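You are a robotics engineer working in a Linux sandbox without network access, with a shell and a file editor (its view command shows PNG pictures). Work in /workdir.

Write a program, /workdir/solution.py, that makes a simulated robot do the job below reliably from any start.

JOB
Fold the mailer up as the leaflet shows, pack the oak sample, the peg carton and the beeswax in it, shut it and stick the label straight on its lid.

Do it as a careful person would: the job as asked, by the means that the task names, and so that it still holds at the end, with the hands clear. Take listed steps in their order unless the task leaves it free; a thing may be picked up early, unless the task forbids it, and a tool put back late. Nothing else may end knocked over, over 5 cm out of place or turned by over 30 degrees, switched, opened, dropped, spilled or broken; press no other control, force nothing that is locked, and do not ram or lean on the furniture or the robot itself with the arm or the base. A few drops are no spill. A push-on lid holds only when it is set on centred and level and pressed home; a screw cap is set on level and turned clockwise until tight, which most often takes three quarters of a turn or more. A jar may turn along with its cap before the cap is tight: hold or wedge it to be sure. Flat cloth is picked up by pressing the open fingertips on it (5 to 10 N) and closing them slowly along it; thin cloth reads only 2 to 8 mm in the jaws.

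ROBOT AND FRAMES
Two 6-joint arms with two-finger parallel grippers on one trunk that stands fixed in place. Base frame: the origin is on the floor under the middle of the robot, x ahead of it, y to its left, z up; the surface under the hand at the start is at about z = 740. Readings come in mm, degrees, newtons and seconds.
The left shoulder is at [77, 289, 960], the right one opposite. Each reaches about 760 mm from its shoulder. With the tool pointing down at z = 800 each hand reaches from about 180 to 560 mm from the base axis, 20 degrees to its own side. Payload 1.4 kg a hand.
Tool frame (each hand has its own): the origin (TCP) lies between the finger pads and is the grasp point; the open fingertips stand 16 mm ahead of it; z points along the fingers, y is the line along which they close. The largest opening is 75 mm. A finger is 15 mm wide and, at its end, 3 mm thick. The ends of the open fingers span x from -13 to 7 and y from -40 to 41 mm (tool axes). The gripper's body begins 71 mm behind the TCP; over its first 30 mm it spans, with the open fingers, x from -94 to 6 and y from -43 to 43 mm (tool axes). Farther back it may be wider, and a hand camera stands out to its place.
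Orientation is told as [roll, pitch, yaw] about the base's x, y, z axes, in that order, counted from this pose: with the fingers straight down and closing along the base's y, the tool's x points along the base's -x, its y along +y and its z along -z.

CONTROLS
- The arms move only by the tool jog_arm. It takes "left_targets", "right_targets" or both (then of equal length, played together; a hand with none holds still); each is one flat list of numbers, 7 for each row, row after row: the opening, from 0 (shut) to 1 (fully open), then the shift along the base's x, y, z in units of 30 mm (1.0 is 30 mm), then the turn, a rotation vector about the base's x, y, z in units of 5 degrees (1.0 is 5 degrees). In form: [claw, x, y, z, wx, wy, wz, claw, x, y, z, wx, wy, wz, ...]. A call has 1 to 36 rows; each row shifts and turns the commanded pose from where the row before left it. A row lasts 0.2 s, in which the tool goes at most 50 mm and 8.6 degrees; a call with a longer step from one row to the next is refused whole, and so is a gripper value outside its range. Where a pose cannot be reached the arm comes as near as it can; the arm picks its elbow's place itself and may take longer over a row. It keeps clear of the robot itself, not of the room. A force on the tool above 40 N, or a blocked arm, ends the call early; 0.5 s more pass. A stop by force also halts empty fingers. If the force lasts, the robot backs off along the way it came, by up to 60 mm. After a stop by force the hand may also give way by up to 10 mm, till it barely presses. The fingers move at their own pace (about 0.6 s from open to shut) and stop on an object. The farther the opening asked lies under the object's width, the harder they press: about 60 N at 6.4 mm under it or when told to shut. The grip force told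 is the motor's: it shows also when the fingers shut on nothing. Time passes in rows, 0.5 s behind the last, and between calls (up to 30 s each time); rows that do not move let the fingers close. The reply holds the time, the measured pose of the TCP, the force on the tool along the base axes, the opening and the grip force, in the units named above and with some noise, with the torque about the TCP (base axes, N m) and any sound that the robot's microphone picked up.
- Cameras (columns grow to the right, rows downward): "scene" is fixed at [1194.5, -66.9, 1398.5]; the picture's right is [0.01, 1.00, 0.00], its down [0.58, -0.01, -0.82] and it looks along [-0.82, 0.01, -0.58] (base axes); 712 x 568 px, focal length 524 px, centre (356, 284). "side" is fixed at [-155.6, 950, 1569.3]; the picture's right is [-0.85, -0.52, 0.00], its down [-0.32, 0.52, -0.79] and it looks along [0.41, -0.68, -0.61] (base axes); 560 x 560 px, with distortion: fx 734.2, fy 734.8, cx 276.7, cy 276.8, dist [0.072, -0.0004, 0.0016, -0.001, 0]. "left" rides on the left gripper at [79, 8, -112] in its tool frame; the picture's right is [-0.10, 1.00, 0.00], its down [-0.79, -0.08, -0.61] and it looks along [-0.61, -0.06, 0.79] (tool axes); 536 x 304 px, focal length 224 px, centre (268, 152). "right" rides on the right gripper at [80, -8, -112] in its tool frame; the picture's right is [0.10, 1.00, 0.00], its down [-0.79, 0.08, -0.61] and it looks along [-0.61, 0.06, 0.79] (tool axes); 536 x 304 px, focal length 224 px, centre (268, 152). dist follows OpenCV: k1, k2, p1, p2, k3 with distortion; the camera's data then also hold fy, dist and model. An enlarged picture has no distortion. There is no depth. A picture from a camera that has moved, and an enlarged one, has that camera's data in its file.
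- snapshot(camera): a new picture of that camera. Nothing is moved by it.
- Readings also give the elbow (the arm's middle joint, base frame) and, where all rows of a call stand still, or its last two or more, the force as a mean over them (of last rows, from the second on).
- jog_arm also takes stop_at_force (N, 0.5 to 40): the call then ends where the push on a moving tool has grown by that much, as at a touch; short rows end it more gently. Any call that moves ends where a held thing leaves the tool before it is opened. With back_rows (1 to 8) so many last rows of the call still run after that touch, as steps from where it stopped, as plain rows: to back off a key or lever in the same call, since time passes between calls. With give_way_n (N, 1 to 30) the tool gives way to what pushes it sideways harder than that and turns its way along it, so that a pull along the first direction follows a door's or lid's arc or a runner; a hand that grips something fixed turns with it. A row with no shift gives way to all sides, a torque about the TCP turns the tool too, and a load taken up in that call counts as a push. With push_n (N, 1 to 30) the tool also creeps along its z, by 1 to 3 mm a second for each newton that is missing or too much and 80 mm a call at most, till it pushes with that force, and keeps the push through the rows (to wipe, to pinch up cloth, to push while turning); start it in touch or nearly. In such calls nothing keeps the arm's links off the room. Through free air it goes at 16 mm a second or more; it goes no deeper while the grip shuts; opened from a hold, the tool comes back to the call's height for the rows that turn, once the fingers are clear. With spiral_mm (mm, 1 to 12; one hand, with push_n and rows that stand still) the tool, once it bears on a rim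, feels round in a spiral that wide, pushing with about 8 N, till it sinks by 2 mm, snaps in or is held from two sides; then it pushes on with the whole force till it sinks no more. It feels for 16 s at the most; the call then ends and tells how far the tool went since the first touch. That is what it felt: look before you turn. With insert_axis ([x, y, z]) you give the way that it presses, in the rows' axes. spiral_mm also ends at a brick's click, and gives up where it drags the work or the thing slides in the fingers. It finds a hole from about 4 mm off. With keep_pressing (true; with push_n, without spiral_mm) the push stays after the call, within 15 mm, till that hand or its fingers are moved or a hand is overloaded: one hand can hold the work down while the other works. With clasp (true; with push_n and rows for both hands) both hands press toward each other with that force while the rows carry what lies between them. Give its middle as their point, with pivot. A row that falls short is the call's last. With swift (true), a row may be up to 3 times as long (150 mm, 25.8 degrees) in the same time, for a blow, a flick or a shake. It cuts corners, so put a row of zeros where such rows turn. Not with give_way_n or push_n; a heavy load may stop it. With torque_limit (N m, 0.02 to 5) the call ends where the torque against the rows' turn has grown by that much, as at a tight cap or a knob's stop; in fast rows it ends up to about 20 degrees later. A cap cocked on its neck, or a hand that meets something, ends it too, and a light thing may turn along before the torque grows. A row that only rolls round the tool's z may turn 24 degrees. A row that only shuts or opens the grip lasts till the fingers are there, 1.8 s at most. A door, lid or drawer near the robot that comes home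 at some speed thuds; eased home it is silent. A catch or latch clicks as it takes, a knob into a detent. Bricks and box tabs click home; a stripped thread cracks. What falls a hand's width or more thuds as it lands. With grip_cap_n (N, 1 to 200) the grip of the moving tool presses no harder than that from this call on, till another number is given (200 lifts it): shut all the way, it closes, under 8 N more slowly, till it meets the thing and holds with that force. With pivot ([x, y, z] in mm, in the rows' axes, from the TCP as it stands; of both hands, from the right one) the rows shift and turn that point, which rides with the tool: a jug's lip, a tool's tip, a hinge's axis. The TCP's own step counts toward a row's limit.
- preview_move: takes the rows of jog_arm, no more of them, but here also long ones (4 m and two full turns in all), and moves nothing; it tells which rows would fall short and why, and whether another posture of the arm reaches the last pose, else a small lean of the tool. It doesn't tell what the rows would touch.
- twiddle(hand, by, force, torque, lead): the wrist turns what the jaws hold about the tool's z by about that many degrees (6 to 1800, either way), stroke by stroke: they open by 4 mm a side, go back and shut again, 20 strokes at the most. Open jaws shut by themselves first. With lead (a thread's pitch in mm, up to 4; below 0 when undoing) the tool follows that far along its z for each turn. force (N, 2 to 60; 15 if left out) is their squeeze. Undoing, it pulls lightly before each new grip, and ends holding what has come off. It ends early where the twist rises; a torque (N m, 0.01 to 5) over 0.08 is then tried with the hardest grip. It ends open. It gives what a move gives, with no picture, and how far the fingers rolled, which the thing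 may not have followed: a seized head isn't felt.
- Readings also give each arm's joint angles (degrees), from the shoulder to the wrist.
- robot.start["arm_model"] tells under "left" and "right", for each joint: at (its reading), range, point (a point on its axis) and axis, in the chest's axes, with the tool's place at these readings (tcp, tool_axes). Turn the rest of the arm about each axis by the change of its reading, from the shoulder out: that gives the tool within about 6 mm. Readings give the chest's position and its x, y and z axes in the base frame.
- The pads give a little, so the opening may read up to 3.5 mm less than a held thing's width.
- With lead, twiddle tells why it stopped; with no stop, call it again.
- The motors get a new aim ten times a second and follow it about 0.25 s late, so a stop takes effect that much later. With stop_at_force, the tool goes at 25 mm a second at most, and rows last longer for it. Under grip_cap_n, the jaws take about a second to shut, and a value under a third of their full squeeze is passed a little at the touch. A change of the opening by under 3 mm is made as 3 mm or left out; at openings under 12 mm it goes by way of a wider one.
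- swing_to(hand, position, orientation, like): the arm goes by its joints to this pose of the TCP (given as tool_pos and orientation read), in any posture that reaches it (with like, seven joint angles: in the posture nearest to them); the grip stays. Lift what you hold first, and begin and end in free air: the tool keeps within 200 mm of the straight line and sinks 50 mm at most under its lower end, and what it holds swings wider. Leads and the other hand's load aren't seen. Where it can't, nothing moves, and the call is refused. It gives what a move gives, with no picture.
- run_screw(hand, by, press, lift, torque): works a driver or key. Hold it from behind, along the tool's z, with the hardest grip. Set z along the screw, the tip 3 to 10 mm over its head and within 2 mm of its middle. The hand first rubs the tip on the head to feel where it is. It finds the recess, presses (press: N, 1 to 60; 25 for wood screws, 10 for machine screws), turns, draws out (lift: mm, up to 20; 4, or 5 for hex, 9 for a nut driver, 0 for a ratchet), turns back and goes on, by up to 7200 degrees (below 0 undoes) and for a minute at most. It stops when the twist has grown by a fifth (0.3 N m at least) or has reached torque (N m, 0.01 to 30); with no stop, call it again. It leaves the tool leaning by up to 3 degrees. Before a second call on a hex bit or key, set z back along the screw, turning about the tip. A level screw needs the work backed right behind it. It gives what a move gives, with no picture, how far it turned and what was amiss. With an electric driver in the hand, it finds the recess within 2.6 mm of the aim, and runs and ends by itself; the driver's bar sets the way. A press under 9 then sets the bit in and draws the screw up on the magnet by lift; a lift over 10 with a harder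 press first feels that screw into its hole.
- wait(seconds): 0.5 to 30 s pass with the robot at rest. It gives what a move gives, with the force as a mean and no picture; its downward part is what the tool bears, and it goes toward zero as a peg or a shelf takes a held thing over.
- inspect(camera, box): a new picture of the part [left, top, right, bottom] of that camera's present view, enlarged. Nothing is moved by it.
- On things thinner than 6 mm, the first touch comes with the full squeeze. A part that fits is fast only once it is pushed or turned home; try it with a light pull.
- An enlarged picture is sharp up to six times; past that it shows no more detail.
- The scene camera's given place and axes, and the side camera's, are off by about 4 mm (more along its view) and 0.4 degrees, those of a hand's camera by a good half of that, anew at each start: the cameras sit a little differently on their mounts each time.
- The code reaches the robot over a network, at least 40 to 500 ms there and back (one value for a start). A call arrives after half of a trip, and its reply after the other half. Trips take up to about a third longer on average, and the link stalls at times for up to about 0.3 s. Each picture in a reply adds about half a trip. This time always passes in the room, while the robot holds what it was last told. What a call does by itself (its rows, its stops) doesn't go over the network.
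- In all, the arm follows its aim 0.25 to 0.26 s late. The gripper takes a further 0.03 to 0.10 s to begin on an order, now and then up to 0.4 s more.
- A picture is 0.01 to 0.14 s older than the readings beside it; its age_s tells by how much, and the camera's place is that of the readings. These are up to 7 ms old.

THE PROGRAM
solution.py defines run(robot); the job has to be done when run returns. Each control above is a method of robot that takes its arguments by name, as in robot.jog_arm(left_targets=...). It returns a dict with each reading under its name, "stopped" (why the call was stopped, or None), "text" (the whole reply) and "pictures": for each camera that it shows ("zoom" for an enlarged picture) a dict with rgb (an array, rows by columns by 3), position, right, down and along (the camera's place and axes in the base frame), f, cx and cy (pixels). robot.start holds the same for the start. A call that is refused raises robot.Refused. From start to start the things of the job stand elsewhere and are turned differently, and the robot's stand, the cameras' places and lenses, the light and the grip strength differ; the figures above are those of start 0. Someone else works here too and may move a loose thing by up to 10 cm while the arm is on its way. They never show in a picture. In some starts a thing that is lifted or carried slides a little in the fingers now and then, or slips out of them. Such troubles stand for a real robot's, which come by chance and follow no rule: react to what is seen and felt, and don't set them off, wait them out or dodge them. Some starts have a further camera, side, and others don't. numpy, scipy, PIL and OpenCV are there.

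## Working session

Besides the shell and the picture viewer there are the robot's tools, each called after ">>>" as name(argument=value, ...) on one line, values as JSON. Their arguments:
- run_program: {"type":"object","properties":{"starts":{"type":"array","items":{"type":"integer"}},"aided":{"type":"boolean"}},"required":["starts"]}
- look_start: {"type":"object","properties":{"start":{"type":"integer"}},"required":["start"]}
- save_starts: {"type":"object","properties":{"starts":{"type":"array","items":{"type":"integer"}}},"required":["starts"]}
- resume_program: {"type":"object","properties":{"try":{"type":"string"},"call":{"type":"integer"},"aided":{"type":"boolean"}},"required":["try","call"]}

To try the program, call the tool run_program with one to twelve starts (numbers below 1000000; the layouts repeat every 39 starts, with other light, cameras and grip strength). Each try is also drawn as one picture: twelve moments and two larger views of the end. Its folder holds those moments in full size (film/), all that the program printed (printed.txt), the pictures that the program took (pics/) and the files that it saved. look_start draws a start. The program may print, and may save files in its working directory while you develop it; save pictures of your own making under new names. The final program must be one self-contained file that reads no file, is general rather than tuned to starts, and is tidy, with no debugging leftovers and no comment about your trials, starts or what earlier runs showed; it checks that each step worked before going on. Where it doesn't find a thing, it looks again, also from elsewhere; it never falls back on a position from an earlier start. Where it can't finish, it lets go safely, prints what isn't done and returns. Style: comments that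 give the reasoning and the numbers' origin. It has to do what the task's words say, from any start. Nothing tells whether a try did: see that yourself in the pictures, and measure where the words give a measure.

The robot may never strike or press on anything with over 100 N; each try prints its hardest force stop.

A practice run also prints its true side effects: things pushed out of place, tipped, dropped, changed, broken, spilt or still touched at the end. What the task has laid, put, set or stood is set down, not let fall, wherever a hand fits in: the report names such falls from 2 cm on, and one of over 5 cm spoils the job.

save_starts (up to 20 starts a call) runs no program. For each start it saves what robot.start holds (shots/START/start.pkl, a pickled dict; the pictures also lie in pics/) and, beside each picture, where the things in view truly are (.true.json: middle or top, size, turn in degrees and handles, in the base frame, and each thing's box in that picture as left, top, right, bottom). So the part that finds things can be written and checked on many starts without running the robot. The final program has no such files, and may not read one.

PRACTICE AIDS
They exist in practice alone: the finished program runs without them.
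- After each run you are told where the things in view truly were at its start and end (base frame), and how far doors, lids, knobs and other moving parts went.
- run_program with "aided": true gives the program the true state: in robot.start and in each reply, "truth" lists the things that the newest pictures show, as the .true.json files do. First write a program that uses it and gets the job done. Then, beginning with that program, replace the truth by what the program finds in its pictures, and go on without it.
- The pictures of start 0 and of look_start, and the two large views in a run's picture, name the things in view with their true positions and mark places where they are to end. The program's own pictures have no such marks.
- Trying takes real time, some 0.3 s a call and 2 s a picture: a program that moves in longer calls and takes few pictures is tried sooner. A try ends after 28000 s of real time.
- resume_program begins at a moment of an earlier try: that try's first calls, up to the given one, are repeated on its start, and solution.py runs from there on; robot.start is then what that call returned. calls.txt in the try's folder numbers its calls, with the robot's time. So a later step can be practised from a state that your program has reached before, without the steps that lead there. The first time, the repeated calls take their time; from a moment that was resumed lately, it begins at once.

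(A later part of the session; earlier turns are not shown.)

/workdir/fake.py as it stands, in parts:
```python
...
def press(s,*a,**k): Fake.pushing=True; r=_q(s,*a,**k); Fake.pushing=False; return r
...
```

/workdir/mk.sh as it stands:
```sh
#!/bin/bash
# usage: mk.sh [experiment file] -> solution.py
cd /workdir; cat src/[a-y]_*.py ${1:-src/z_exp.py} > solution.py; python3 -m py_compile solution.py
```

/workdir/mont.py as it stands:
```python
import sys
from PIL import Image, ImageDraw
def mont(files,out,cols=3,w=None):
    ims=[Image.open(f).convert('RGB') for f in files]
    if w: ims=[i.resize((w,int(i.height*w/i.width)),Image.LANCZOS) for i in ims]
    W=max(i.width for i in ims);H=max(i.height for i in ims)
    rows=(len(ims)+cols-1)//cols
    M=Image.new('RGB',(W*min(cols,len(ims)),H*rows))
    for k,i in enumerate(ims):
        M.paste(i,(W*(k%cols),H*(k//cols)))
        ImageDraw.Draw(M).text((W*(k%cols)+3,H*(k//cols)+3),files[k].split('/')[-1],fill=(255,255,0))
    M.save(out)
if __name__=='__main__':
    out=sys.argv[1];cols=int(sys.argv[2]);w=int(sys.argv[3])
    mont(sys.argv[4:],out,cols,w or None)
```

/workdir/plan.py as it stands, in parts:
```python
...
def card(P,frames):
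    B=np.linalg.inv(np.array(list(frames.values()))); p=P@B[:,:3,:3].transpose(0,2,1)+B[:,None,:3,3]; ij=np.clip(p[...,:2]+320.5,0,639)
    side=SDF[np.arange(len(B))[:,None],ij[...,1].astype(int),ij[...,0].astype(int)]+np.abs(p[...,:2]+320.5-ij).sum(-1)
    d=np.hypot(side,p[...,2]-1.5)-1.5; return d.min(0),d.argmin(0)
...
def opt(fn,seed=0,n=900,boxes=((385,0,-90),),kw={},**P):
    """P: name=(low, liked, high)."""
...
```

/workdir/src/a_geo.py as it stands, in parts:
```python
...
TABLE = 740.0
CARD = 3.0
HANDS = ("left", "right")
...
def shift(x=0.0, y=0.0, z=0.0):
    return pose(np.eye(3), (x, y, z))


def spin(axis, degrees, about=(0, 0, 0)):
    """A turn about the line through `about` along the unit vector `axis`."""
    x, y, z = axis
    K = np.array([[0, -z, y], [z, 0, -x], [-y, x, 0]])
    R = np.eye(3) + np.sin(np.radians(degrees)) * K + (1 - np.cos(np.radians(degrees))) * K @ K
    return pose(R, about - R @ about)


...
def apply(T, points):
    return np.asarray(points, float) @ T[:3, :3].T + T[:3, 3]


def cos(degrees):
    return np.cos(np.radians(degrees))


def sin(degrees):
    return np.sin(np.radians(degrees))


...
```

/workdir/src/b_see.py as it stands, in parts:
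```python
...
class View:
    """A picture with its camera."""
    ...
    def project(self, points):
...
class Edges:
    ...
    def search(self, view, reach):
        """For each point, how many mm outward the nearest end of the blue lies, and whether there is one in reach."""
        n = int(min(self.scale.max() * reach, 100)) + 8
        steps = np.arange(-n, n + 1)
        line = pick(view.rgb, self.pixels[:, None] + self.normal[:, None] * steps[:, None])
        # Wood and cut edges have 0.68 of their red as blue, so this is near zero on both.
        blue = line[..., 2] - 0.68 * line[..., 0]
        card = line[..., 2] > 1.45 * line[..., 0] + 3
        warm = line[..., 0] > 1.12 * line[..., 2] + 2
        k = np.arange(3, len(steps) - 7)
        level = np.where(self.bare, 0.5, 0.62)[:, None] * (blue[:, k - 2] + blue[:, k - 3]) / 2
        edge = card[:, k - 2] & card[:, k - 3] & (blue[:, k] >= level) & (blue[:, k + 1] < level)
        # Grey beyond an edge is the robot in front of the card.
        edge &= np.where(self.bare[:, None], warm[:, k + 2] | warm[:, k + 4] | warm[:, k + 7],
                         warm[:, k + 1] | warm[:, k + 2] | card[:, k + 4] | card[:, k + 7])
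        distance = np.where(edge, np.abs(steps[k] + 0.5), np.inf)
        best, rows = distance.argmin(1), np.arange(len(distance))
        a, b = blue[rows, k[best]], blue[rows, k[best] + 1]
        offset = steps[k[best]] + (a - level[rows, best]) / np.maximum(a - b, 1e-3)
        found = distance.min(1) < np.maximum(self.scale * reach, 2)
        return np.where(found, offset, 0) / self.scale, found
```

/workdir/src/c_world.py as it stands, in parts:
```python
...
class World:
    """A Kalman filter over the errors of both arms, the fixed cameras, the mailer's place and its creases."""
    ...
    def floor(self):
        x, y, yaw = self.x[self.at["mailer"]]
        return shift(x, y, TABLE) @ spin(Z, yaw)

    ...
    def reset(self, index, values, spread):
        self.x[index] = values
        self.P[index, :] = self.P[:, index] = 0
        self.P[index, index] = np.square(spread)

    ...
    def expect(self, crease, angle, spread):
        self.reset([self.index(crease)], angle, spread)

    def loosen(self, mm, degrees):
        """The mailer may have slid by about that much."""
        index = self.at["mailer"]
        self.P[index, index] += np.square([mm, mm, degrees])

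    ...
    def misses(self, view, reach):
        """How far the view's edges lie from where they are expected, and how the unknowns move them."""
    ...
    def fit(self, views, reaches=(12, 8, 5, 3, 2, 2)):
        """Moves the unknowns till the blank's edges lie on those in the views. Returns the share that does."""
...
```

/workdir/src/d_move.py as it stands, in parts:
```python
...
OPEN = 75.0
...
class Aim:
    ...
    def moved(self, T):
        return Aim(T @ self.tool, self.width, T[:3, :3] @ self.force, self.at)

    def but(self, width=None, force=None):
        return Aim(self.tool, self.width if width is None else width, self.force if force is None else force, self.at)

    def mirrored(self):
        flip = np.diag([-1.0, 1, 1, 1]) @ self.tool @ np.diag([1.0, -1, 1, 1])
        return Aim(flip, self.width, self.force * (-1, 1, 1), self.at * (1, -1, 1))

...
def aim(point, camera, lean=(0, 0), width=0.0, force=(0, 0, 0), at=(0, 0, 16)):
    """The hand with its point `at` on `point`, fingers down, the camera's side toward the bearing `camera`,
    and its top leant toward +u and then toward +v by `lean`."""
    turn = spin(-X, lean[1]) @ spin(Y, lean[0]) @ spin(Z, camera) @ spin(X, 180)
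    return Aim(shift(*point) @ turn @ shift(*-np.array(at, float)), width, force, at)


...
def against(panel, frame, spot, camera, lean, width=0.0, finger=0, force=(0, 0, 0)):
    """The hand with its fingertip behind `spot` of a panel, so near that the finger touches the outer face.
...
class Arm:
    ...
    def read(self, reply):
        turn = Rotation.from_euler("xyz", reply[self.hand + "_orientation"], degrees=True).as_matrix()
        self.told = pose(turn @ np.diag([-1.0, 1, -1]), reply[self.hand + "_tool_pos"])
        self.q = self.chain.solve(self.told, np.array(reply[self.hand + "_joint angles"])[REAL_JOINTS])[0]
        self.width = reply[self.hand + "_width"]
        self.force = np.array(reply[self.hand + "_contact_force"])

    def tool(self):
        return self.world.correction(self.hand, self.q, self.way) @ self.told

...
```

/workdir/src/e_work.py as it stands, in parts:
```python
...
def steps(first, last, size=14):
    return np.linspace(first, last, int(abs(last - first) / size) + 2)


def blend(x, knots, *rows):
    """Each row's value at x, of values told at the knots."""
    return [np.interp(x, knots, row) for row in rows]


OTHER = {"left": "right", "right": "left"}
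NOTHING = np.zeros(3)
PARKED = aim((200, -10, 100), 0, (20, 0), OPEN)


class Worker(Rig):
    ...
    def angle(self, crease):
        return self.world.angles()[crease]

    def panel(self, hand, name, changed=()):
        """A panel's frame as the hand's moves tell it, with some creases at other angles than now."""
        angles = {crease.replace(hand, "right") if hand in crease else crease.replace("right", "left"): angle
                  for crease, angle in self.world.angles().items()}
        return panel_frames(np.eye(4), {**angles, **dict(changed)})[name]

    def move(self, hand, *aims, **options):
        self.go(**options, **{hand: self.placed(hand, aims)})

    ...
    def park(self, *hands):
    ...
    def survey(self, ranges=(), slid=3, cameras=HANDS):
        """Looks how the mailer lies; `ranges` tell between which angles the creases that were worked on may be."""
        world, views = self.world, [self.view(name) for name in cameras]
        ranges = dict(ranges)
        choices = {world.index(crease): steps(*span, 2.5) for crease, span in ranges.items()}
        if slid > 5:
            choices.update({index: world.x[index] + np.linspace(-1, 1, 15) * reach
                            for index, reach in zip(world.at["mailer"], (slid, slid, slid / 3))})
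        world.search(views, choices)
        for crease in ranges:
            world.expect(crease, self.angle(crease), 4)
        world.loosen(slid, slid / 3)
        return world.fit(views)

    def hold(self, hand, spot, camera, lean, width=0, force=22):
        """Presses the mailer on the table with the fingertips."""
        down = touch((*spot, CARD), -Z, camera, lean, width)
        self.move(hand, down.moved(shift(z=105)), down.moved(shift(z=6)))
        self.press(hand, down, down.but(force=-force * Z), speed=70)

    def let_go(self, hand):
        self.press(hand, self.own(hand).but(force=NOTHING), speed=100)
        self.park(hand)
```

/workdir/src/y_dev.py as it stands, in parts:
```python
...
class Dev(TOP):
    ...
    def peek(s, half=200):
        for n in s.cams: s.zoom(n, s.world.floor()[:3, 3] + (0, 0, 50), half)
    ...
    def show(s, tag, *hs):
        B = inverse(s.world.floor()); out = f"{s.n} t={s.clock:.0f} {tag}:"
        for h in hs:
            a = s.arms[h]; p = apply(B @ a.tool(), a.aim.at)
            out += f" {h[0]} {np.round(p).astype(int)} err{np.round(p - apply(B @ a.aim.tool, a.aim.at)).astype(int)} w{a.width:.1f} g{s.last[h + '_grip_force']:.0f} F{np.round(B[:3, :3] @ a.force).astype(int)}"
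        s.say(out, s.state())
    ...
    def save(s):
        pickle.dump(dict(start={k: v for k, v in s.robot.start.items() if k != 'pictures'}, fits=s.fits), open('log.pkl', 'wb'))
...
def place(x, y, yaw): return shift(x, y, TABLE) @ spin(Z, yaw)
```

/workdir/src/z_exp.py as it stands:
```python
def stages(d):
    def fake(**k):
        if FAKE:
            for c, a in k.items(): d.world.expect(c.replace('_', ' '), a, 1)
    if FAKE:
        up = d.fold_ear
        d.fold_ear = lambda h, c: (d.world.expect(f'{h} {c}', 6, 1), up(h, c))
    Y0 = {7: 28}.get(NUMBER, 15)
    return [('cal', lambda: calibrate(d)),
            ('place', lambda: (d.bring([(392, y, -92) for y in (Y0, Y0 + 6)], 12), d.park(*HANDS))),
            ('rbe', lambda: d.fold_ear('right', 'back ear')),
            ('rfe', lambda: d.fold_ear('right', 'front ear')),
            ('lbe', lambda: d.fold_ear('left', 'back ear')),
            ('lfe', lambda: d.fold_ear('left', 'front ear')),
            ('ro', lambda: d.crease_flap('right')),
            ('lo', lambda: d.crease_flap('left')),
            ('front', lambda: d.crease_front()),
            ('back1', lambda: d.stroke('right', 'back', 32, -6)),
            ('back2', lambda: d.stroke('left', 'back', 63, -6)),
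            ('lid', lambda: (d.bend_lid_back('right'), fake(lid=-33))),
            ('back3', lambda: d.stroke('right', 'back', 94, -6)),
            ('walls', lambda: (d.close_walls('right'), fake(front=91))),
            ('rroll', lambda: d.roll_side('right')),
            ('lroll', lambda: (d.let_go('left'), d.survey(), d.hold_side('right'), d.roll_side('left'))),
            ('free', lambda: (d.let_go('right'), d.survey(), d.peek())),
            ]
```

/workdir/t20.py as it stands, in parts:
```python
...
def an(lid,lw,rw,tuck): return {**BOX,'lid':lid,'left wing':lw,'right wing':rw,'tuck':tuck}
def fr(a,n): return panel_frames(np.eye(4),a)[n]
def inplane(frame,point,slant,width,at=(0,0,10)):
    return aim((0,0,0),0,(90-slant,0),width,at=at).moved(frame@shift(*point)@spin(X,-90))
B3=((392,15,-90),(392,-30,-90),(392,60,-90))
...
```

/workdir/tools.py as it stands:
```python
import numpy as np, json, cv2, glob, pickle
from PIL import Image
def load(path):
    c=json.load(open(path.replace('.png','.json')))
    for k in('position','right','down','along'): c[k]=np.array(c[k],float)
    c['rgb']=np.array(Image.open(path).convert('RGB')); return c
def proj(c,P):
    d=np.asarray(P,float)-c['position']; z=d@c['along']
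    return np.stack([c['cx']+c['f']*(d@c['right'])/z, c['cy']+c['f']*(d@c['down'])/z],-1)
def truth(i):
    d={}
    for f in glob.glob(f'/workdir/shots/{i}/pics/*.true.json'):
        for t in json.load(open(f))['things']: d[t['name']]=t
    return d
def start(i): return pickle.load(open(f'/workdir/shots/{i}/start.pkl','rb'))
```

```bash
cd /workdir && cat > src/h_shut.py <<'E'


# ---------------------------------------------------------------- shutting

WING_CREASE, LID_CREASE, TUCK_CREASE = 81.7, 128.0, 243.0
BESIDE = aim((225, 30, 170), 0, (48, -10), OPEN)


def in_plane(frame, point, slant, width, at=(0, 0, 10)):
    """The jaws round a panel, coming from its right side and by `slant` degrees from its far end."""
    return aim(NOTHING, 0, (90 - slant, 0), width, at=at).moved(frame @ shift(*point) @ spin(X, -90))


class Shutter(Folder):
    def steady(self, hand):
        """Presses the box on the table by the front end of a side wall, leaning out of the lid's way."""
        on = aim((93, -41, 73), -112, (26, -14))
        self.move(hand, on.moved(shift(15, 0, 45)), on.moved(shift(z=7)), within=1.5)
        self.press(hand, on, on.but(force=(-2, 0, -20)), speed=50); self.show("steady", hand)

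    def look_at_lid(self, hand, ranges):
        self.move(hand, BESIDE)
        self.survey(ranges, 3, (hand, "scene"))

    def raise_lid(self, hand, last):
        def pushing(angle, force):
            frame = self.panel(hand, "right wing", {"lid": angle})
            return against("right wing", frame, (97, LID_CREASE + 85), -90, (25, -10), force=force * Z)

        rest = self.angle("lid")
        near = pushing(rest, 0).moved(shift(y=10))
        self.move(hand, near.moved(shift(70, 0, 30)), near)
        self.press(hand, *[pushing(a, 1.5) for a in steps(rest, last, 10)], speed=70, rest=1); self.show("raised", hand)
        near = pushing(-12, 0)
        self.press(hand, *[pushing(a, 0) for a in steps(last, -12)], near.moved(shift(70, 0, 30)), speed=120)
        self.world.expect("lid", 5, 5)
        self.look_at_lid(hand, {"lid": (-35, 30)})

    def fold_wing(self, hand):
        name = hand + " wing"

        def pinching(angle, lid, width=0):
            frame = self.panel(hand, "right wing", {"lid": lid, "right wing": angle})
            return in_plane(frame, (WING_CREASE + 42, LID_CREASE + 68, CARD / 2), 42, width)

        def drawn_back(jaws, by):
            return jaws.moved(shift(*-by * jaws.tool[:3, 2]))

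        lid = self.angle("lid")
        around = pinching(self.angle(name), lid, 40)
        self.move(hand, drawn_back(around, 60), around, within=2)
        self.press(hand, around.but(0), rest=5, grip_cap_n=200); self.show("pinched", hand)
        low = min(lid, 0)
        self.press(hand, *[pinching(a, low) for a in steps(0, 105, 10)], speed=80, rest=1); self.show("twisted", hand)
        self.press(hand, *[pinching(a, low) for a in steps(105, 53, 10)], speed=120)
        self.press(hand, pinching(53, low, 36), rest=2)
        self.move(hand, drawn_back(pinching(53, low, 36), 55), drawn_back(pinching(15, low, 36), 75))
        self.world.expect(name, 53, 5)
        self.look_at_lid(hand, {"lid": (-35, 30), name: (0, 80)})

        def squeezing(angle, force):
            # The front fingertip goes round the crease at 42 mm; the rear finger backs the lid.
            front, rear = CARD / 2 + 42 * sin(angle) - CARD / 2 * cos(angle), np.interp(angle, (90, 130), (-6, 0))
            frame = self.panel(hand, "lid", {"lid": np.interp(angle, (60, 90), (lid, min(lid, 0)))})
            jaws = in_plane(frame, (WING_CREASE + 42 * cos(angle) + 5, LID_CREASE + 68, CARD / 2 + (front + rear) / 2), 30,
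                            front - rear + 3 * (angle < 175) - 4 * (angle >= 175), (0, 0, 16))
            return jaws.but(force=(-force * sin(angle), 0, -force / 2))

        lid, rest = self.angle("lid"), self.angle(name)
        near = squeezing(max(rest, 50), 0).moved(shift(12))
        self.move(hand, drawn_back(near, 60), near, within=2)
        self.press(hand, *[squeezing(a, np.interp(a, (50, 110), (0.5, 3))) for a in steps(max(rest, 50), 120, 10)], speed=50); self.show("120", hand)
        self.press(hand, *[squeezing(a, 3) for a in steps(120, 170, 10)[1:]], speed=40); self.show("170", hand)
        self.press(hand, squeezing(180, 0).but(0), rest=4); self.show("flat", hand)
        self.press(hand, *[squeezing(a, 0) for a in steps(160, 75, 15)], speed=70); self.show("let", hand)
        self.move(hand, drawn_back(squeezing(75, 0), 60))
        self.world.expect(name, 93, 5)
        self.look_at_lid(hand, {"lid": (-35, 30), name: (30, 110)})

    def crease_tuck(self, hand):
        def pinching(lid, tuck, width=0):
            frame = self.panel(hand, "tuck", {"lid": lid, "tuck": tuck})
            return in_plane(frame, (38, TUCK_CREASE + 44, CARD / 2), 76, width)

        def drawn_back(jaws, by):
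            return jaws.moved(shift(*-by * jaws.tool[:3, 2]))

        lid = self.angle("lid")
        around = pinching(lid, 0, 44)
        self.move(hand, drawn_back(around, 40).moved(shift(70)), drawn_back(around, 40), around, within=2)
        self.press(hand, around.but(0), rest=5, grip_cap_n=200); self.show("pinched", hand)
        self.press(hand, *[pinching(np.interp(a, (0, 116), (lid, -44)), a) for a in steps(0, 116, 8)], speed=70, rest=1); self.show("creased", hand)
        self.press(hand, *[pinching(np.interp(a, (58, 116), (-15, -44)), a) for a in steps(116, 58, 10)], speed=100); self.show("back", hand)
        self.press(hand, pinching(-15, 58, 36), rest=2)
        self.move(hand, drawn_back(pinching(-15, 58, 36), 45), drawn_back(pinching(-15, 58, 36), 45).moved(shift(90)))
        self.world.expect("lid", -15, 5)
        self.world.expect("tuck", 58, 5)
        self.look_at_lid(hand, {"lid": (-40, 20), "tuck": (20, 80)})

    def shut(self, hand):
        def pushing(lid, tuck, width, across=0.0, along=0.0):
            frame = self.panel(hand, "tuck", {"lid": lid, "tuck": tuck})
            return against("tuck", frame, (25, TUCK_CREASE + 38), 0, (15, -22), width, 1, (0, along, across))

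        def pressing(lid, lean, force):
            frame = self.panel(hand, "lid", {"lid": lid})
            return against("lid", frame, (25, LID_CREASE + 72), 0, (15, lean), OPEN, -1, (0, 0, force))

        lid, rest = self.angle("lid"), self.angle("tuck")
        near = pushing(lid, rest - 14, OPEN)
        self.move(hand, near.moved(shift(100, 0, 45)), near.moved(shift(z=35)), near, within=2)
        for first, last in ((lid, 25), (25, 50), (50, 58), (58, 64)):
            path = []
            for a in steps(first, last, 6)[first != lid:]:
                tuck, width, across, along = blend(a, (lid, 25, 48, 55, 64), (rest + 5, 88, 116, 118, 114), (75, 75, 65, 52, 48),
                                                   (0.7, 2.6, 5, 5, 5), (0.3, 0.8, 1.2, 1.2, 1.2))
                path.append(pushing(a, tuck, width, across, along))
            self.press(hand, *path, speed=50); self.show(f"lid {last}", hand)
        self.press(hand, pressing(66, -10, 3), speed=50, rest=1); self.show("opened", hand)
        self.press(hand, *[pressing(a, -5, np.interp(a, (66, 90), (4, 9))) for a in steps(70, 91, 6)], speed=40, rest=1); self.show("down", hand)
        self.press(hand, pressing(91, -5, 16), speed=40, rest=1); self.show("home", hand)
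        self.press(hand, pressing(90, -5, 0), pressing(90, -5, 0).moved(shift(z=30)), speed=60, rest=1); self.show("off", hand)
        self.world.expect("lid", 88, 2)
        self.world.expect("tuck", 90, 2)
        self.look_at_lid(hand, {"lid": (40, 92)})


Packer = Shutter
E
python3 - <<'E'
import re
s=open('/workdir/src/z_exp.py').read()
s=s.replace("""            ('free', lambda: (d.let_go('right'), d.survey(), d.peek())),
""","""            ('free', lambda: (d.let_go('right'), d.survey(), d.peek())),
            ('raise', lambda: (d.steady('left'), d.raise_lid('right', 28), fake(lid=0))),
            ('rwing', lambda: (d.fold_wing('right'), d.peek())),
            ('lwing', lambda: (d.let_go('left'), d.survey(), d.park('right'), d.steady('right'), d.fold_wing('left'))),
            ('tuck', lambda: (d.crease_tuck('left'), d.peek())),
            ('shut', lambda: (d.shut('left'), d.let_go('right'), d.peek())),
""").replace("    Y0 =","""        if os.environ.get('FROM'):
            d.done = os.environ['FROM']; w = d.world; w.reset(w.at['mailer'], [393, float(os.environ.get('BY', 7)), -90], [1, 1, 1]); fake(front=90, back=90, lid=-33)
            for h in HANDS:
                for c in ('front ear', 'back ear', 'outer', 'top', 'inner'): w.expect(f'{h} {c}', 90, 1)
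            d.park(*HANDS)
    Y0 =""")
open('/workdir/src/z_exp.py','w').write(s)
E
./mk.sh && FROM=free V=37 python3 fake.py 37
```

```text
Traceback (most recent call last):
  File "solution.py", line 1435, in run
    step(); d.checkpoint(name)
    ~~~~^^
  File "solution.py", line 1481, in <lambda>
    ('shut', lambda: (d.shut('left'), d.let_go('right'), d.peek())),
                      ~~~~~~^^^^^^^^
  File "solution.py", line 1340, in shut
    for a in steps(first, last, 6)[first != lid:]:
             ~~~~~~~~~~~~~~~~~~~~~^^^^^^^^^^^^^^^
TypeError: slice indices must be integers or None or have an __index__ method

start 37 cpu 2.5 58 t=110 back: l [-38  59 214]
   55 ['left joint -63 j4 [ 32.  46.  29.  88.  78. -57.]'] < 56 t=104 pinched
   56 ['left joint -12 j4 [ 33.  50.  30.  88.  78. -56.]'] < 56 t=104 pinched
   57 ['left joint -12 j4 [ 33.  50.  30.  88.  78. -56.]'] < 57 t=108 creased
```

```bash
cd /workdir && python3 - <<'E'
s=open('/workdir/src/h_shut.py').read()
s=s.replace("[first != lid:]","[int(first != lid):]")
s=s.replace("(38, TUCK_CREASE + 44, CARD / 2), 76, width)","(38, TUCK_CREASE + 44, CARD / 2), 68, width)")
s=s.replace("""        lid = self.angle("lid")
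        around = pinching(lid, 0, 44)
""","""        # Up there the wrist must lean toward the robot by 15 degrees; the closing jaws bend the flap by what is lacking.
        lacking = max(15 - self.angle("lid"), 0)
        lid, first = self.angle("lid") - 0.38 * lacking, 1.38 * lacking
        around = pinching(lid, first, 44)
""").replace("np.interp(a, (0, 116), (lid, -44)), a) for a in steps(0, 116, 8)]","np.interp(a, (first, 116), (lid, -44)), a) for a in steps(first, 116, 8)]")
open('/workdir/src/h_shut.py','w').write(s)
E
./mk.sh && FROM=free V=37 python3 fake.py 37
```

```text
start 37 cpu 2.9 74 t=135 off: l [-25 -13 104] 
```

>>> resume_program(try="047_start37", call=416, aided=true)

```text
start 37: the program ran to its end; ended at 707 s after 55 calls; force stops 0; side effects: none; picture: runs/048_start37/film.png
truly, at the start (base frame, mm): mailer middle [343.0, -45.0, 741.0], turned -116.0 degrees; oak sample middle [519.0, 358.0, 748.0], turned 151.0 degrees; mailer inside top [346.0, -47.0, 743.0], turned -116.0 degrees; peg carton middle [386.0, 349.0, 748.0], turned -138.0 degrees; beeswax middle [224.0, 333.0, 748.0], turned -176.0 degrees; label middle [269.0, -366.0, 815.0], turned -113.0 degrees; mailer front wall middle [258.0, -5.0, 741.0], turned to 0.0 degrees (shut 90.0, open 0.0); mailer left front ear middle [310.0, 99.0, 741.0], turned to -0.0 degrees (shut 90.0, open 0.0); mailer left inner wall middle [430.0, 138.0, 741.0], turned to 0.0 degrees (shut 90.0, open 0.0); mailer right front ear middle [209.0, -110.0, 741.0], turned to -0.0 degrees (shut 90.0, open 0.0); mailer left wall top middle [414.0, 104.0, 741.0], turned to 0.0 degrees (shut 90.0, open 0.0); mailer right outer wall middle [287.0, -161.0, 741.0],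 turned to -0.0 degrees (shut 90.0, open 0.0); mailer left outer wall middle [398.0, 70.0, 741.0], turned to -0.0 degrees (shut 90.0, open 0.0); mailer right wall top middle [271.0, -195.0, 741.0], turned to 0.0 degrees (shut 90.0, open 0.0); mailer back wall middle [427.0, -86.0, 741.0], turned to -0.0 degrees (shut 90.0, open 0.0); mailer right back ear middle [375.0, -190.0, 741.0], turned to 0.0 degrees (shut 90.0, open 0.0)
truly, at the end (base frame, mm): mailer middle [375.0, 33.0, 741.0], turned -106.0 degrees; oak sample middle [519.0, 358.0, 748.0], turned 151.0 degrees; mailer inside top [378.0, 32.0, 743.0], turned -106.0 degrees; peg carton middle [386.0, 349.0, 748.0], turned -138.0 degrees; beeswax middle [224.0, 333.0, 748.0], turned -176.0 degrees; label middle [269.0, -366.0, 815.0], turned -113.0 degrees; mailer left lid wing middle [461.0, 121.0, 868.0], turned to -3.7 degrees (shut 90.0, open 0.0); mailer right front ear middle [319.0, -45.0, 775.0], turned to 89.5 degrees (shut 90.0, open 0.0); mailer right outer wall middle [349.0, -57.0, 776.0], turned to 89.6 degrees (shut 90.0, open 0.0); mailer right inner wall middle [351.0, -50.0, 777.0], turned to 90.1 degrees (shut 90.0, open 0.0); mailer right wall top middle [350.0, -54.0, 811.0], turned to 89.4 degrees (shut 90.0, open 0.0); mailer right back ear middle [381.0, -62.0, 774.0], turned to 89.5 degrees (shut 90.0, open 0.0); mailer left wall top middle [399.0, 120.0, 811.0], turned to 86.4 degrees (shut 90.0, open 0.0); mailer right lid wing middle [398.0, -85.0, 868.0], turned to 5.7 degrees (shut 90.0, open 0.0); mailer left back ear middle [430.0, 111.0, 774.0], turned to 90.0 degrees (shut 90.0, open 0.0); mailer left outer wall middle [400.0, 123.0, 776.0], turned to 89.6 degrees (shut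 90.0, open 0.0)
truly, parts that move: mailer front wall turns from 90 (shut) to 0 (open) degrees: 0 at the start, 0 to 89.5 on the way, 89.5 at the end; mailer left front ear turns from 90 (shut) to 0 (open) degrees: -0 at the start, -0 to 91 on the way, 89.8 at the end; mailer left inner wall turns from 90 (shut) to 0 (open) degrees: 0 at the start, 0 to 107.6 on the way, 93 at the end; mailer right front ear turns from 90 (shut) to 0 (open) degrees: -0 at the start, -0 to 90.1 on the way, 89.5 at the end; mailer left wall top turns from 90 (shut) to 0 (open) degrees: 0 at the start, 0 to 98.2 on the way, 86.4 at the end; mailer right outer wall turns from 90 (shut) to 0 (open) degrees: -0 at the start, -0 to 90.3 on the way, 89.6 at the end; mailer left outer wall turns from 90 (shut) to 0 (open) degrees: -0 at the start, -0 to 90.4 on the way, 89.6 at the end; mailer right wall top turns from 90 (shut) to 0 (open) degrees: 0 at the start, 0 to 98.3 on the way, 89.4 at the end
Traceback (most recent call last):
  File "solution.py", line 1437, in run
    step(); d.checkpoint(name)
    ~~~~^^
  File "solution.py", line 1481, in <lambda>
    ('lwing', lambda: (d.let_go('left'), d.survey(), d.park('right'), d.steady('right'), d.fold_wing('left'))),
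                                                                                         ~~~~~~~~~~~^^^^^^^^
  File "solution.py", line 1297, in fold_wing
    self.move(hand, drawn_back(near, 60), near, within=2)
    ~~~~~~~~~^^^^^^^^^^^^^^^^^^^^^^^^^^^^^^^^^^^^^^^^^^^^
  File "solution.py", line 813, in move
    self.go(**options, **{hand: self.placed(hand, aims)})
    ~~~~~~~^^^^^^^^^^^^^^^^^^^^^^^^^^^^^^^^^^^^^^^^^^^^^^
  File "solution.py", line 739, in go
    self.play(paths, speed, rest=1 if within else 0)
    ~~~~~~~~~^^^^^^^^^^^^^^^^^^^^^^^^^^^^^^^^^^^^^^^
  File "solution.py", line 731, in play
    raise Hindered(reply["stopped"] or "a pose was out of reach")
<run_path>.Hindered: a pose was out of reach
```

```bash
cd /workdir; cat sl.sh lg.sh; ./lg.sh 048 | cut -c1-230
```

```text
#!/bin/bash
./lg.sh $1 ${2:-200} | grep -v '^ look' | sed -E 's/M=[^ ]* //; s/ (lfe|rfe|lbe|rbe)=(9[0-5]|8[89])//g'
#!/bin/bash
# short view of a run's log
for d in /workdir/runs/$1_*; do echo "== $(basename $d)"; sed -E 's/ +/ /g; s/\[ /[/g; s/\.0([],])/\1/g' $d/log.txt | cut -c1-${2:-220}; grep -A30 Traceback $d/printed.txt | tail -3 | cut -c1-250; done
== 048_start37
resumed /workdir/ckpt/37_free_609.0.pkl 609.0
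421 t=618 steady: l [-98 -46 69] err[-5 -5 -4] w0.0 g40 F[-2 -2 21] M=393,7,742,-90,0 lwt=86 lfe=90 low=90 liw=93 lbe=90 fw=89 rwt=89 row=90 rfe=90
423 t=625 raised: r [101 26 147] err[4 -5 -3] w0.0 g37 F[0 7 1] M=379,0,742,-98,0 rlw=2 lwt=86 lfe=90 low=90 liw=93 lbe=90 li=8 rwt=89
 look 427 54/644 [394.4 4.8 -89.6] fr=88 ba=89 li=3 rfe=100 rbe=92 ro=89 rt=90 ri=90 lfe=91 lbe=95 lo=90 lt=90 li=90 | M=379,0,742,-98,0 lwt=86 lfe=90 low=90 liw=93 lbe=90 fw=89 rlw=2 bw=91 li=-5
== raise done at call 428 t=633
432 t=638 pinched: r [123 59 139] err[-1 1 0] w0.0 g38 F[-1 0 -2] M=379,0,742,-98,0 lwt=86 lfe=90 low=90 liw=93 lbe=90 fw=90 rwt=89 li=-5
433 t=644 twisted: r [96 41 173] err[25 19 33] w0.0 g37 F[13 -3 9] M=389,8,756,-92,9 rlw=18 lwt=86 lfe=90 low=90 liw=93 rwt=89 lbe=90 llw=-6 fw=90 rbe=90
 look 439 28/424 [393. 1.9 -89.9] fr=88 ba=89 li=21 rfe=100 rbe=92 ro=89 rt=90 ri=90 rw=78 lfe=91 lbe=95 lo=90 lt=90 li=90 | M=369,-2,742,-104,0 lfe=90 lwt=86 low=90 liw=93 lbe=90 fw=90 llw=-4 rlw=6 li=4 bw=91
441 t=658 120: r [62 39 136] err[-4 -4 -3] w42.8 g0 F[2 4 0] M=368,-2,742,-104,0 lfe=90 lwt=86 rlw=6 li=6 low=90 liw=93 lbe=90 rwt=89 llw=-4
442 t=660 170: r [47 54 133] err[2 -3 -6] w13.7 g0 F[2 -8 0] M=368,-2,742,-104,0 lfe=90 lwt=86 li=4 low=90 liw=93 rlw=6 lbe=90 bw=91 fw=90
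443 t=661 flat: r [45 58 137] err[0 -2 -2] w0.0 g43 F[1 -5 1] M=368,-2,742,-104,0 lfe=90 lwt=86 li=4 low=90 liw=93 rlw=6 lbe=90 fw=90 llw=-4
444 t=664 let: r [97 32 136] err[-1 0 1] w50.1 g0 F[-2 3 -4] M=368,-3,742,-104,0 rlw=6 lfe=90 lwt=86 low=90 liw=93 lbe=90 li=9 rwt=89 llw=-4 fw=90
 look 448 33/412 [392.1 0.5 -89.7] fr=88 ba=89 li=22 rfe=100 rbe=92 ro=89 rt=90 ri=90 rw=86 lfe=91 lbe=95 lo=90 lt=90 li=90 | M=368,-3,742,-104,0 lfe=90 lwt=86 low=90 liw=93 lbe=90 fw=90 llw=-4 rlw=6 li=4 bw=91
== rwing done at call 451 t=668
 look 455 50/419 [391.7 -0.2 -89.8] fr=88 ba=89 li=22 rfe=100 rbe=92 ro=89 rt=90 ri=90 rw=86 lfe=91 lbe=95 lo=90 lt=90 li=90 | M=366,-6,741,-105,0 rlw=6 lwt=86 llw=-4 lfe=90 low=90 liw=93 lbe=90 rwt=89 rbe=90 row=90
458 t=682 steady: r [137 -95 21] err[44 -54 -52] w0.0 g37 F[1 -1 2] M=370,32,741,-103,0 rfe=90 lwt=86 row=90 riw=90 llw=-4 rwt=89 lfe=90 low=90 rbe=90 liw=93
463 t=690 pinched: l [-122 37 135] err[1 1 1] w0.0 g43 F[0 -4 0] M=372,32,741,-104,0 llw=-4 lwt=86 rfe=90 row=90 riw=90 lbe=90 low=90 liw=93 rwt=89 li=2
464 t=696 twisted: l [-70 22 139] err[1 1 -1] w0.0 g43 F[-4 -1 0] M=375,33,741,-106,0 llw=-4 lwt=86 rfe=90 row=90 riw=90 rwt=89 liw=93 rbe=90
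 look 470 21/641 [388.4 0.4 -89.3] fr=88 ba=89 li=-17 rfe=100 rbe=92 ro=89 rt=90 ri=90 rw=86 lfe=91 lbe=95 lo=90 lt=90 li=90 | M=375,33,741,-106,0 rfe=90 row=90 riw=90 rwt=89 rbe=90 llw=-4 rlw=6 lwt=86 low=90 liw=93
 471 ['left hand out of reach, approached as far as the arm can: row 4 (row 4: joint 4 at its end (1 is at the shoulder); short by 5.0 mm and 3.0 degrees)']
    raise Hindered(reply["stopped"] or "a pose was out of reach")
<run_path>.Hindered: a pose was out of reach
```

```bash
cd /workdir && ./lg.sh 047 100 | grep look; ./lg.sh 044 60 | grep look | cut -d' ' -f3,4 | tr '\n' ';'; python3 mont.py tmp/m.png 2 760 runs/048_start37/pics/48[01]_*.png $(ls runs/048_start37/pics/*.png | sed -n '1,2p'); ls runs/048_start37/pics/*.png | xargs -n1 basename | tr '\n' ' '
```

```text
 look 375 270/501 [394.4 7.3 -89.7] fr=89 ba=89 li=-29 rfe=100 rbe=92 ro=90 rt=90 ri=90 lfe=91 lbe=9
 look 387 220/419 [394.7 6.7 -89.8] fr=88 ba=89 li=-29 rfe=100 rbe=92 ro=90 rt=90 ri=90 lfe=91 lbe=9
 look 402 294/597 [391.8 7.9 -89.9] fr=88 ba=89 li=-29 rfe=100 rbe=92 ro=89 rt=90 ri=90 lfe=91 lbe=9
 look 413 173/468 [394.3 8. -89.7] fr=88 ba=89 li=-29 rfe=100 rbe=92 ro=89 rt=90 ri=90 lfe=91 lbe=95
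270 347/452;280 391/503;292 425/553;298 533/677;305 227/414;317 191/283;324 225/348;337 170/296;349 255/364;361 230/343;372 205/497;382 28/412;479_right.png 480_scene.png 491_right.png 492_scene.png 500_right.png 501_scene.png 502_zoom.png 503_zoom.png 507_left.png 508_right.png 523_left.png 524_scene.png 
```

```bash
cd /workdir && cat dv.py; cat > ov.py <<'E'
"""ov.py RUN look_n... : draws the fitted edges on the views of those looks -> tmp/m.png"""
import sys,glob,pickle
from dv import *
from PIL import Image
d=glob.glob(f'/workdir/runs/{sys.argv[1]}*')[0]; L=pickle.load(open(d+'/log.pkl','rb')); w=World(L['start']); ims=[]
for f in L['fits']:
    if str(f['n']) in sys.argv[2:]:
        w.x=f['x']; w.mounts=f['mounts']
        for vd in f['views']:
            v=View.__new__(View); v.__dict__.update(vd); im=v.rgb.copy(); v.rgb=v.rgb.astype(np.float32)
            e,J,m,found=w.misses(v,3); k=3; im=cv2.resize((255*(im/255.)**.7).astype(np.uint8),None,fx=k,fy=k,interpolation=cv2.INTER_CUBIC)
            for p,g,mm in zip(e.pixels,found,m): cv2.circle(im,tuple(np.round((p+.5)*k-.5).astype(int).tolist()),1,(0,255,0) if g and abs(mm)<1.2 else (255,255,0) if g else (255,0,0),-1)
            c=((v.project(w.floor()[:3,3]+(0,0,90))+.5)*k).astype(int); c=np.clip(c,380,np.array(im.shape[1::-1])-380); ims.append(im[c[1]-380:c[1]+380,c[0]-380:c[0]+380])
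ims+=[ims[0]*0]*(len(ims)%2); Image.fromarray(np.vstack([np.hstack(ims[i:i+2]) for i in range(0,len(ims),2)])).save('/workdir/tmp/m.png')
E
python3 ov.py 048 427
```

```text
import sys,pickle,glob,json,time
from PIL import Image
for f in sorted(glob.glob('/workdir/src/[a-x]_*.py')): exec(compile(open(f).read(),f,'exec'))
np.set_printoptions(precision=2,suppress=True,linewidth=200)
from tools import truth,start
def draw(w,v,reach=2,k=1.5):
    e,J,m,f=w.misses(v,reach)
    im=cv2.resize(v.rgb.clip(0,255).astype(np.uint8),None,fx=k,fy=k,interpolation=cv2.INTER_CUBIC)
    for p,ok,b,mm in zip(e.pixels,f,e.bare,m):
        cv2.circle(im,tuple(np.round(((p+.5)*k-.5)*8).astype(int)),10,((0,255,0) if b else (0,255,255)) if ok and abs(mm)<1.2 else (255,0,0),-1,cv2.LINE_AA,3)
    return im
def sheet(ims,cols,name='/workdir/tmp/m.png'):
    h=max(i.shape[0] for i in ims); w=max(i.shape[1] for i in ims)
    S=np.zeros((h*(-(-len(ims)//cols)),w*cols,3),np.uint8)
    for k,i in enumerate(ims): S[k//cols*h:k//cols*h+i.shape[0],k%cols*w:k%cols*w+i.shape[1]]=i
    Image.fromarray(S).save(name)
```

View /workdir/tmp/m.png

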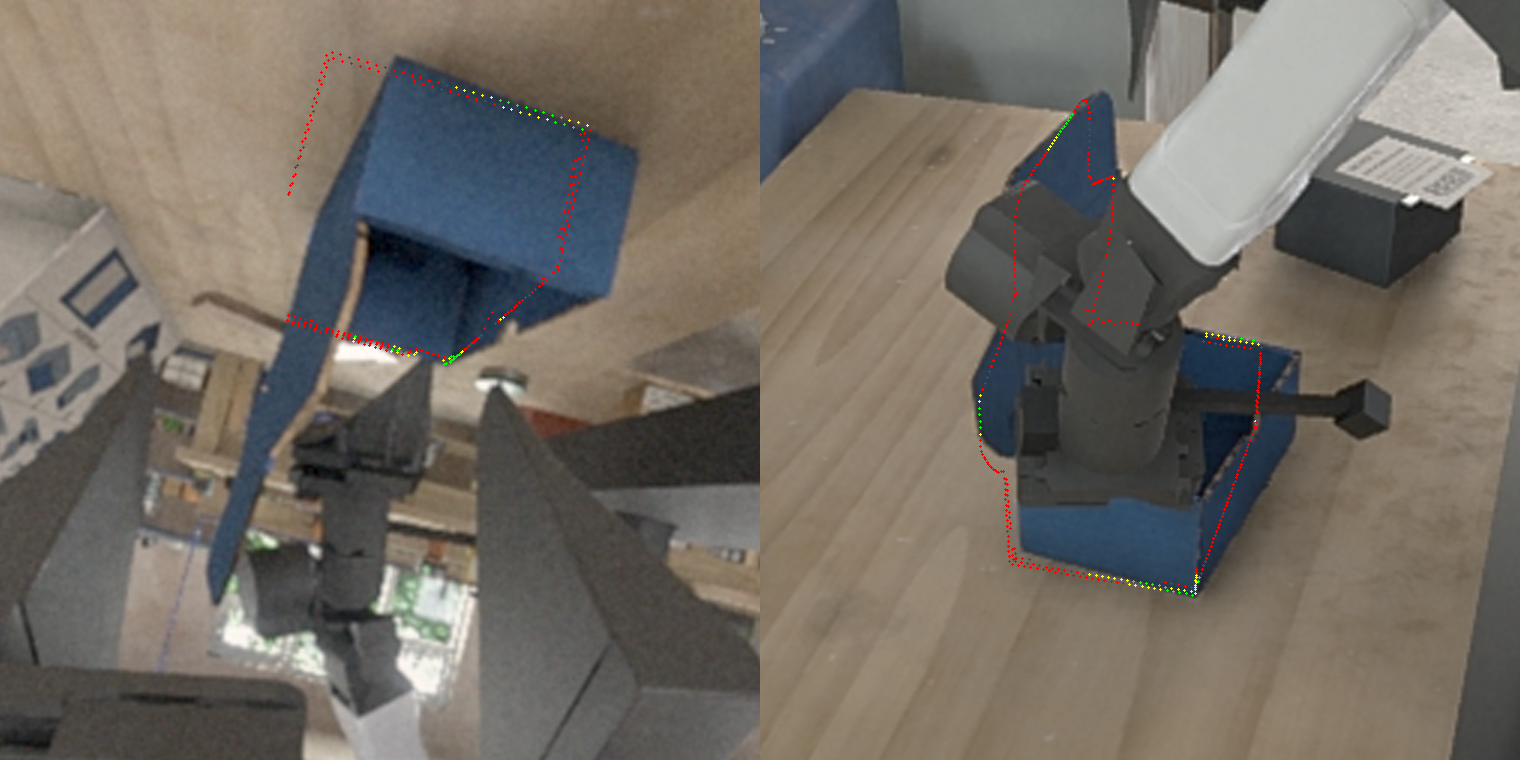

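```bash
cd /workdir && cat > t22.py <<'E'
from t20 import *
import sys
def front(u,lu):
    H=aim((u,-59,48),0,(lu,0),6).mirrored(); st=[]
    st.append(({'left':H,'right':inplane(fr(an(-5,0,108,0),'right wing'),(81.7+42,128+68,1.5),42,5)},an(-5,0,108,0)))
    st.append(({'left':H,'right':PARKED},an(5,92,92,0)))
    st.append(({'left':H,'right':PARKED},an(25,0,0,0)))
    for lid,t in((5,10),(-15,58),(-44,116)):
        A=an(lid,92,92,t); st.append(({'left':H,'right':inplane(fr(A,'tuck'),(38,243+44,1.5),68,5)},A))
    return st
def closing(hv,hc,hu,hl,u,lu):
    st=[]; H=aim((93,hv,73),hc,(hu,hl),0).mirrored(); b=22
    for lid,t,w in((-25,57,75),(0,65,75),(30,85,75),(58,115,52)):
        a=an(lid,92,92,t); st.append(({'left':H,'right':against('tuck',fr(a,'tuck'),(u,243+40),0,(lu,-b),w,1).moved(shift(z=1))},a))
    st.append(({'left':H,'right':aim((u,-50,78),0,(lu,-5),75)},an(90,90,90,90)))
    return st
if sys.argv[1]=='a': opt(front,n=200,boxes=B3,kw=dict(free=60),u=(25,45,58),lu=(10,25,55))
else: opt(closing,n=500,boxes=B3,kw=dict(free=25),hv=(0,0,0),hc=(-150,-100,-60),hu=(10,20,40),hl=(-25,0,15),u=(-30,-10,40),lu=(0,15,45))
E
(python3 t22.py a > tmp/a.txt &  python3 t22.py b > tmp/b.txt; wait); cat tmp/a.txt tmp/b.txt
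```

```text
cost 0.19 u=58 lu=55
   (392, 15, -90) gap 32 (0.9) #5 palm-finger
   (392, -30, -90) gap 32 (0.9) #5 palm-finger
   (392, 60, -90) gap 32 (0.9) #5 palm-finger
cost 0.03 hv=0 hc=-119 hu=27 hl=4 u=7 lu=24
   (392, 15, -90) gap 44 (1.2) #4 finger-finger; r card 5 (1.3) #0 finger[  7.   7. -15.] tuck
   (392, -30, -90) gap 44 (1.2) #4 finger-finger; r card 5 (1.3) #0 finger[  7.   7. -15.] tuck
   (392, 60, -90) gap 44 (1.2) #4 finger-finger; r card 5 (1.3) #0 finger[  7.   7. -15.] tuck
```

```bash
cd /workdir && cat > t22.py <<'E'
from t20 import *
import sys
def all_(hv,hc,hu,hl,u,lu):
    st=[]; H=aim((93,hv,73),hc,(hu,hl),0).mirrored(); b=22
    for lid,t,w in((-25,57,75),(30,85,75),(58,115,52)):
        a=an(lid,92,92,t); st.append(({'left':H,'right':against('tuck',fr(a,'tuck'),(u,243+40),0,(lu,-b),w,1).moved(shift(z=1))},a))
    st.append(({'left':H,'right':aim((u,-50,78),0,(lu,-5),75)},an(90,90,90,90)))
    st.append(({'left':H,'right':inplane(fr(an(-5,0,105,0),'right wing'),(81.7+42,128+68,1.5),42,8)},an(-5,0,105,0)))
    A=an(-44,92,92,116); st.append(({'left':H,'right':inplane(fr(A,'tuck'),(38,243+44,1.5),68,8)},A))
    st.append(({'left':H,'right':PARKED},an(18,0,0,0)))
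    return st
def raising(u,c,lu,lv):
    st=[]; H=aim((93,-20,73),-125,(27,-15),0).mirrored()
    for lid in (-40,-10,18):
        a=an(lid,0,0,0); st.append(({'left':H,'right':aim(apply(fr(a,'tuck'),(u,305,-1)),c,(lu,lv),0,at=(12,0,-2))},a))
    return st
if sys.argv[1]=='a': opt(raising,n=400,boxes=B3,kw=dict(free=35),u=(-20,0,45),c=(-120,-90,0),lu=(0,10,40),lv=(-50,-25,-10))
else: opt(all_,n=500,boxes=B3,kw=dict(free=25),hv=(-25,-10,0),hc=(-160,-110,-60),hu=(10,20,35),hl=(-25,0,15),u=(-30,-10,40),lu=(0,15,45))
E
(python3 t22.py a > tmp/a.txt &  python3 t22.py b > tmp/b.txt; wait); cat tmp/a.txt tmp/b.txt
```

```text
cost 0.84 u=6 c=-107 lu=14 lv=-39
   (392, 15, -90) l card 4 (0.3) #2 palm[-62. -43. -62.] left wing
   (392, -30, -90) l card 4 (0.3) #2 palm[-62. -43. -62.] left wing
   (392, 60, -90) l card 4 (0.3) #2 palm[-62. -43. -62.] left wing; r joint 8 (1.0) #0 j3=30
cost 0.48 hv=-18 hc=-127 hu=23 hl=-25 u=18 lu=25
   (392, 15, -90) r card 2 (0.6) #4 finger[ -4.   0. -14.] right wing; l card 12 (1.1) #6 palm[-62. -43. -62.] left wing; gap 44 (1.3) #3 palm-finger
   (392, -30, -90) r card 2 (0.6) #4 finger[ -4.   0. -14.] right wing; l card 12 (1.1) #6 palm[-62. -43. -62.] left wing; gap 44 (1.3) #3 palm-finger
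   (392, 60, -90) r card 2 (0.6) #4 finger[ -4.   0. -14.] right wing; l card 12 (1.1) #6 palm[-62. -43. -62.] left wing; gap 44 (1.3) #3 palm-finger
```

```bash
cd /workdir && python3 - <<'E'
s=open('/workdir/src/h_shut.py').read()
s=s.replace("BESIDE = aim((225, 30, 170), 0, (48, -10), OPEN)","BESIDE = aim((215, 0, 200), 0, (40, -14), OPEN)")
s=s.replace("on = aim((93, -41, 73), -112, (26, -14))","on = aim((93, -18, 73), -127, (23, -25))").replace("force=(-2, 0, -20)","force=(-3, 0, -20)")
a=s.index("    def raise_lid"); b=s.index("    def fold_wing")
s=s[:a]+'''    def raise_lid(self, hand, last):
        def pulling(angle, force):
            frame = self.panel(hand, "tuck", {"lid": angle})
            return aim(apply(frame, (10, 305, 0)), -105, (14, -39), 0, force * frame[:3, 2], (7, 0, -2))

        rest = self.angle("lid")
        near = pulling(rest, 0).moved(shift(y=10, z=6))
        self.move(hand, near.moved(shift(120)), near)
        self.press(hand, *[pulling(a, 1.2) for a in steps(rest, last, 10)], speed=70, rest=1); self.show("raised", hand)
        self.press(hand, *[pulling(a, 0) for a in steps(last, -12)], pulling(-12, 0).moved(shift(120)), speed=120)
        self.world.expect("lid", 2, 5)
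        self.look_at_lid(hand, {"lid": (-35, 30)})

'''+s[b:]
open('/workdir/src/h_shut.py','w').write(s)
s=open('/workdir/src/z_exp.py').read()
s=s.replace("raise_lid('right', 28)","raise_lid('right', 18)")
open('/workdir/src/z_exp.py','w').write(s)
s=open('/workdir/src/b_see.py').read()
s=s.replace("""        # Grey beyond an edge is the robot in front of the card.
        edge &= np.where(self.bare[:, None], warm[:, k + 2] | warm[:, k + 4] | warm[:, k + 7],
""","""        # Grey beyond an edge is the robot in front of the card; but behind the raised lid there may be anything.
        warm |= ~card & (self.bare & (self.points[:, 2] > TABLE + 100))[:, None]
        edge &= np.where(self.bare[:, None], warm[:, k + 2] | warm[:, k + 4] | warm[:, k + 7],
""")
open('/workdir/src/b_see.py','w').write(s)
s=open('/workdir/src/e_work.py').read()
a=s.index("        world, views = self.world"); b=s.index("    def hold(")
s=s[:a]+'''        world, views = self.world, [self.view(name) for name in cameras]
        ranges, before, tries = dict(ranges), (world.x.copy(), world.P.copy()), []
        for reach in (slid, max(slid, 25), 70):
            world.x, world.P = before[0].copy(), before[1].copy()
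            for view in views:
                world.place(view)
            choices = {index: world.x[index] + np.linspace(-1, 1, 15 if reach < 40 else 29) * span
                       for index, span in zip(world.at["mailer"], (reach, reach, reach / 2)) if reach > 5}
            choices.update({world.index(crease): steps(*span, 2.5) for crease, span in ranges.items()})
            world.search(views, choices)
            for crease in ranges:
                world.expect(crease, self.angle(crease), 4)
            world.loosen(min(reach, 20), min(reach, 20) / 3)
            good, sought = world.fit(views)
            tries.append((good / max(sought, 60), world.x, world.P))
            if tries[-1][0] > FITS:
                break
        share, world.x, world.P = max(tries, key=lambda tried: tried[0])
        return share

'''+s[b:]
s=s.replace('NOTHING = np.zeros(3)\n','NOTHING = np.zeros(3)\n# A right fit finds 35 to 80 % of the edges (the arms hide the rest), a wrong one under 15 %.\nFITS = 0.27\n')
open('/workdir/src/e_work.py','w').write(s)
E
./mk.sh && FROM=free V=37 python3 fake.py 37
```

```text
start 37 cpu 3.4 74 t=138 off: l [-25 -13 104] 
```

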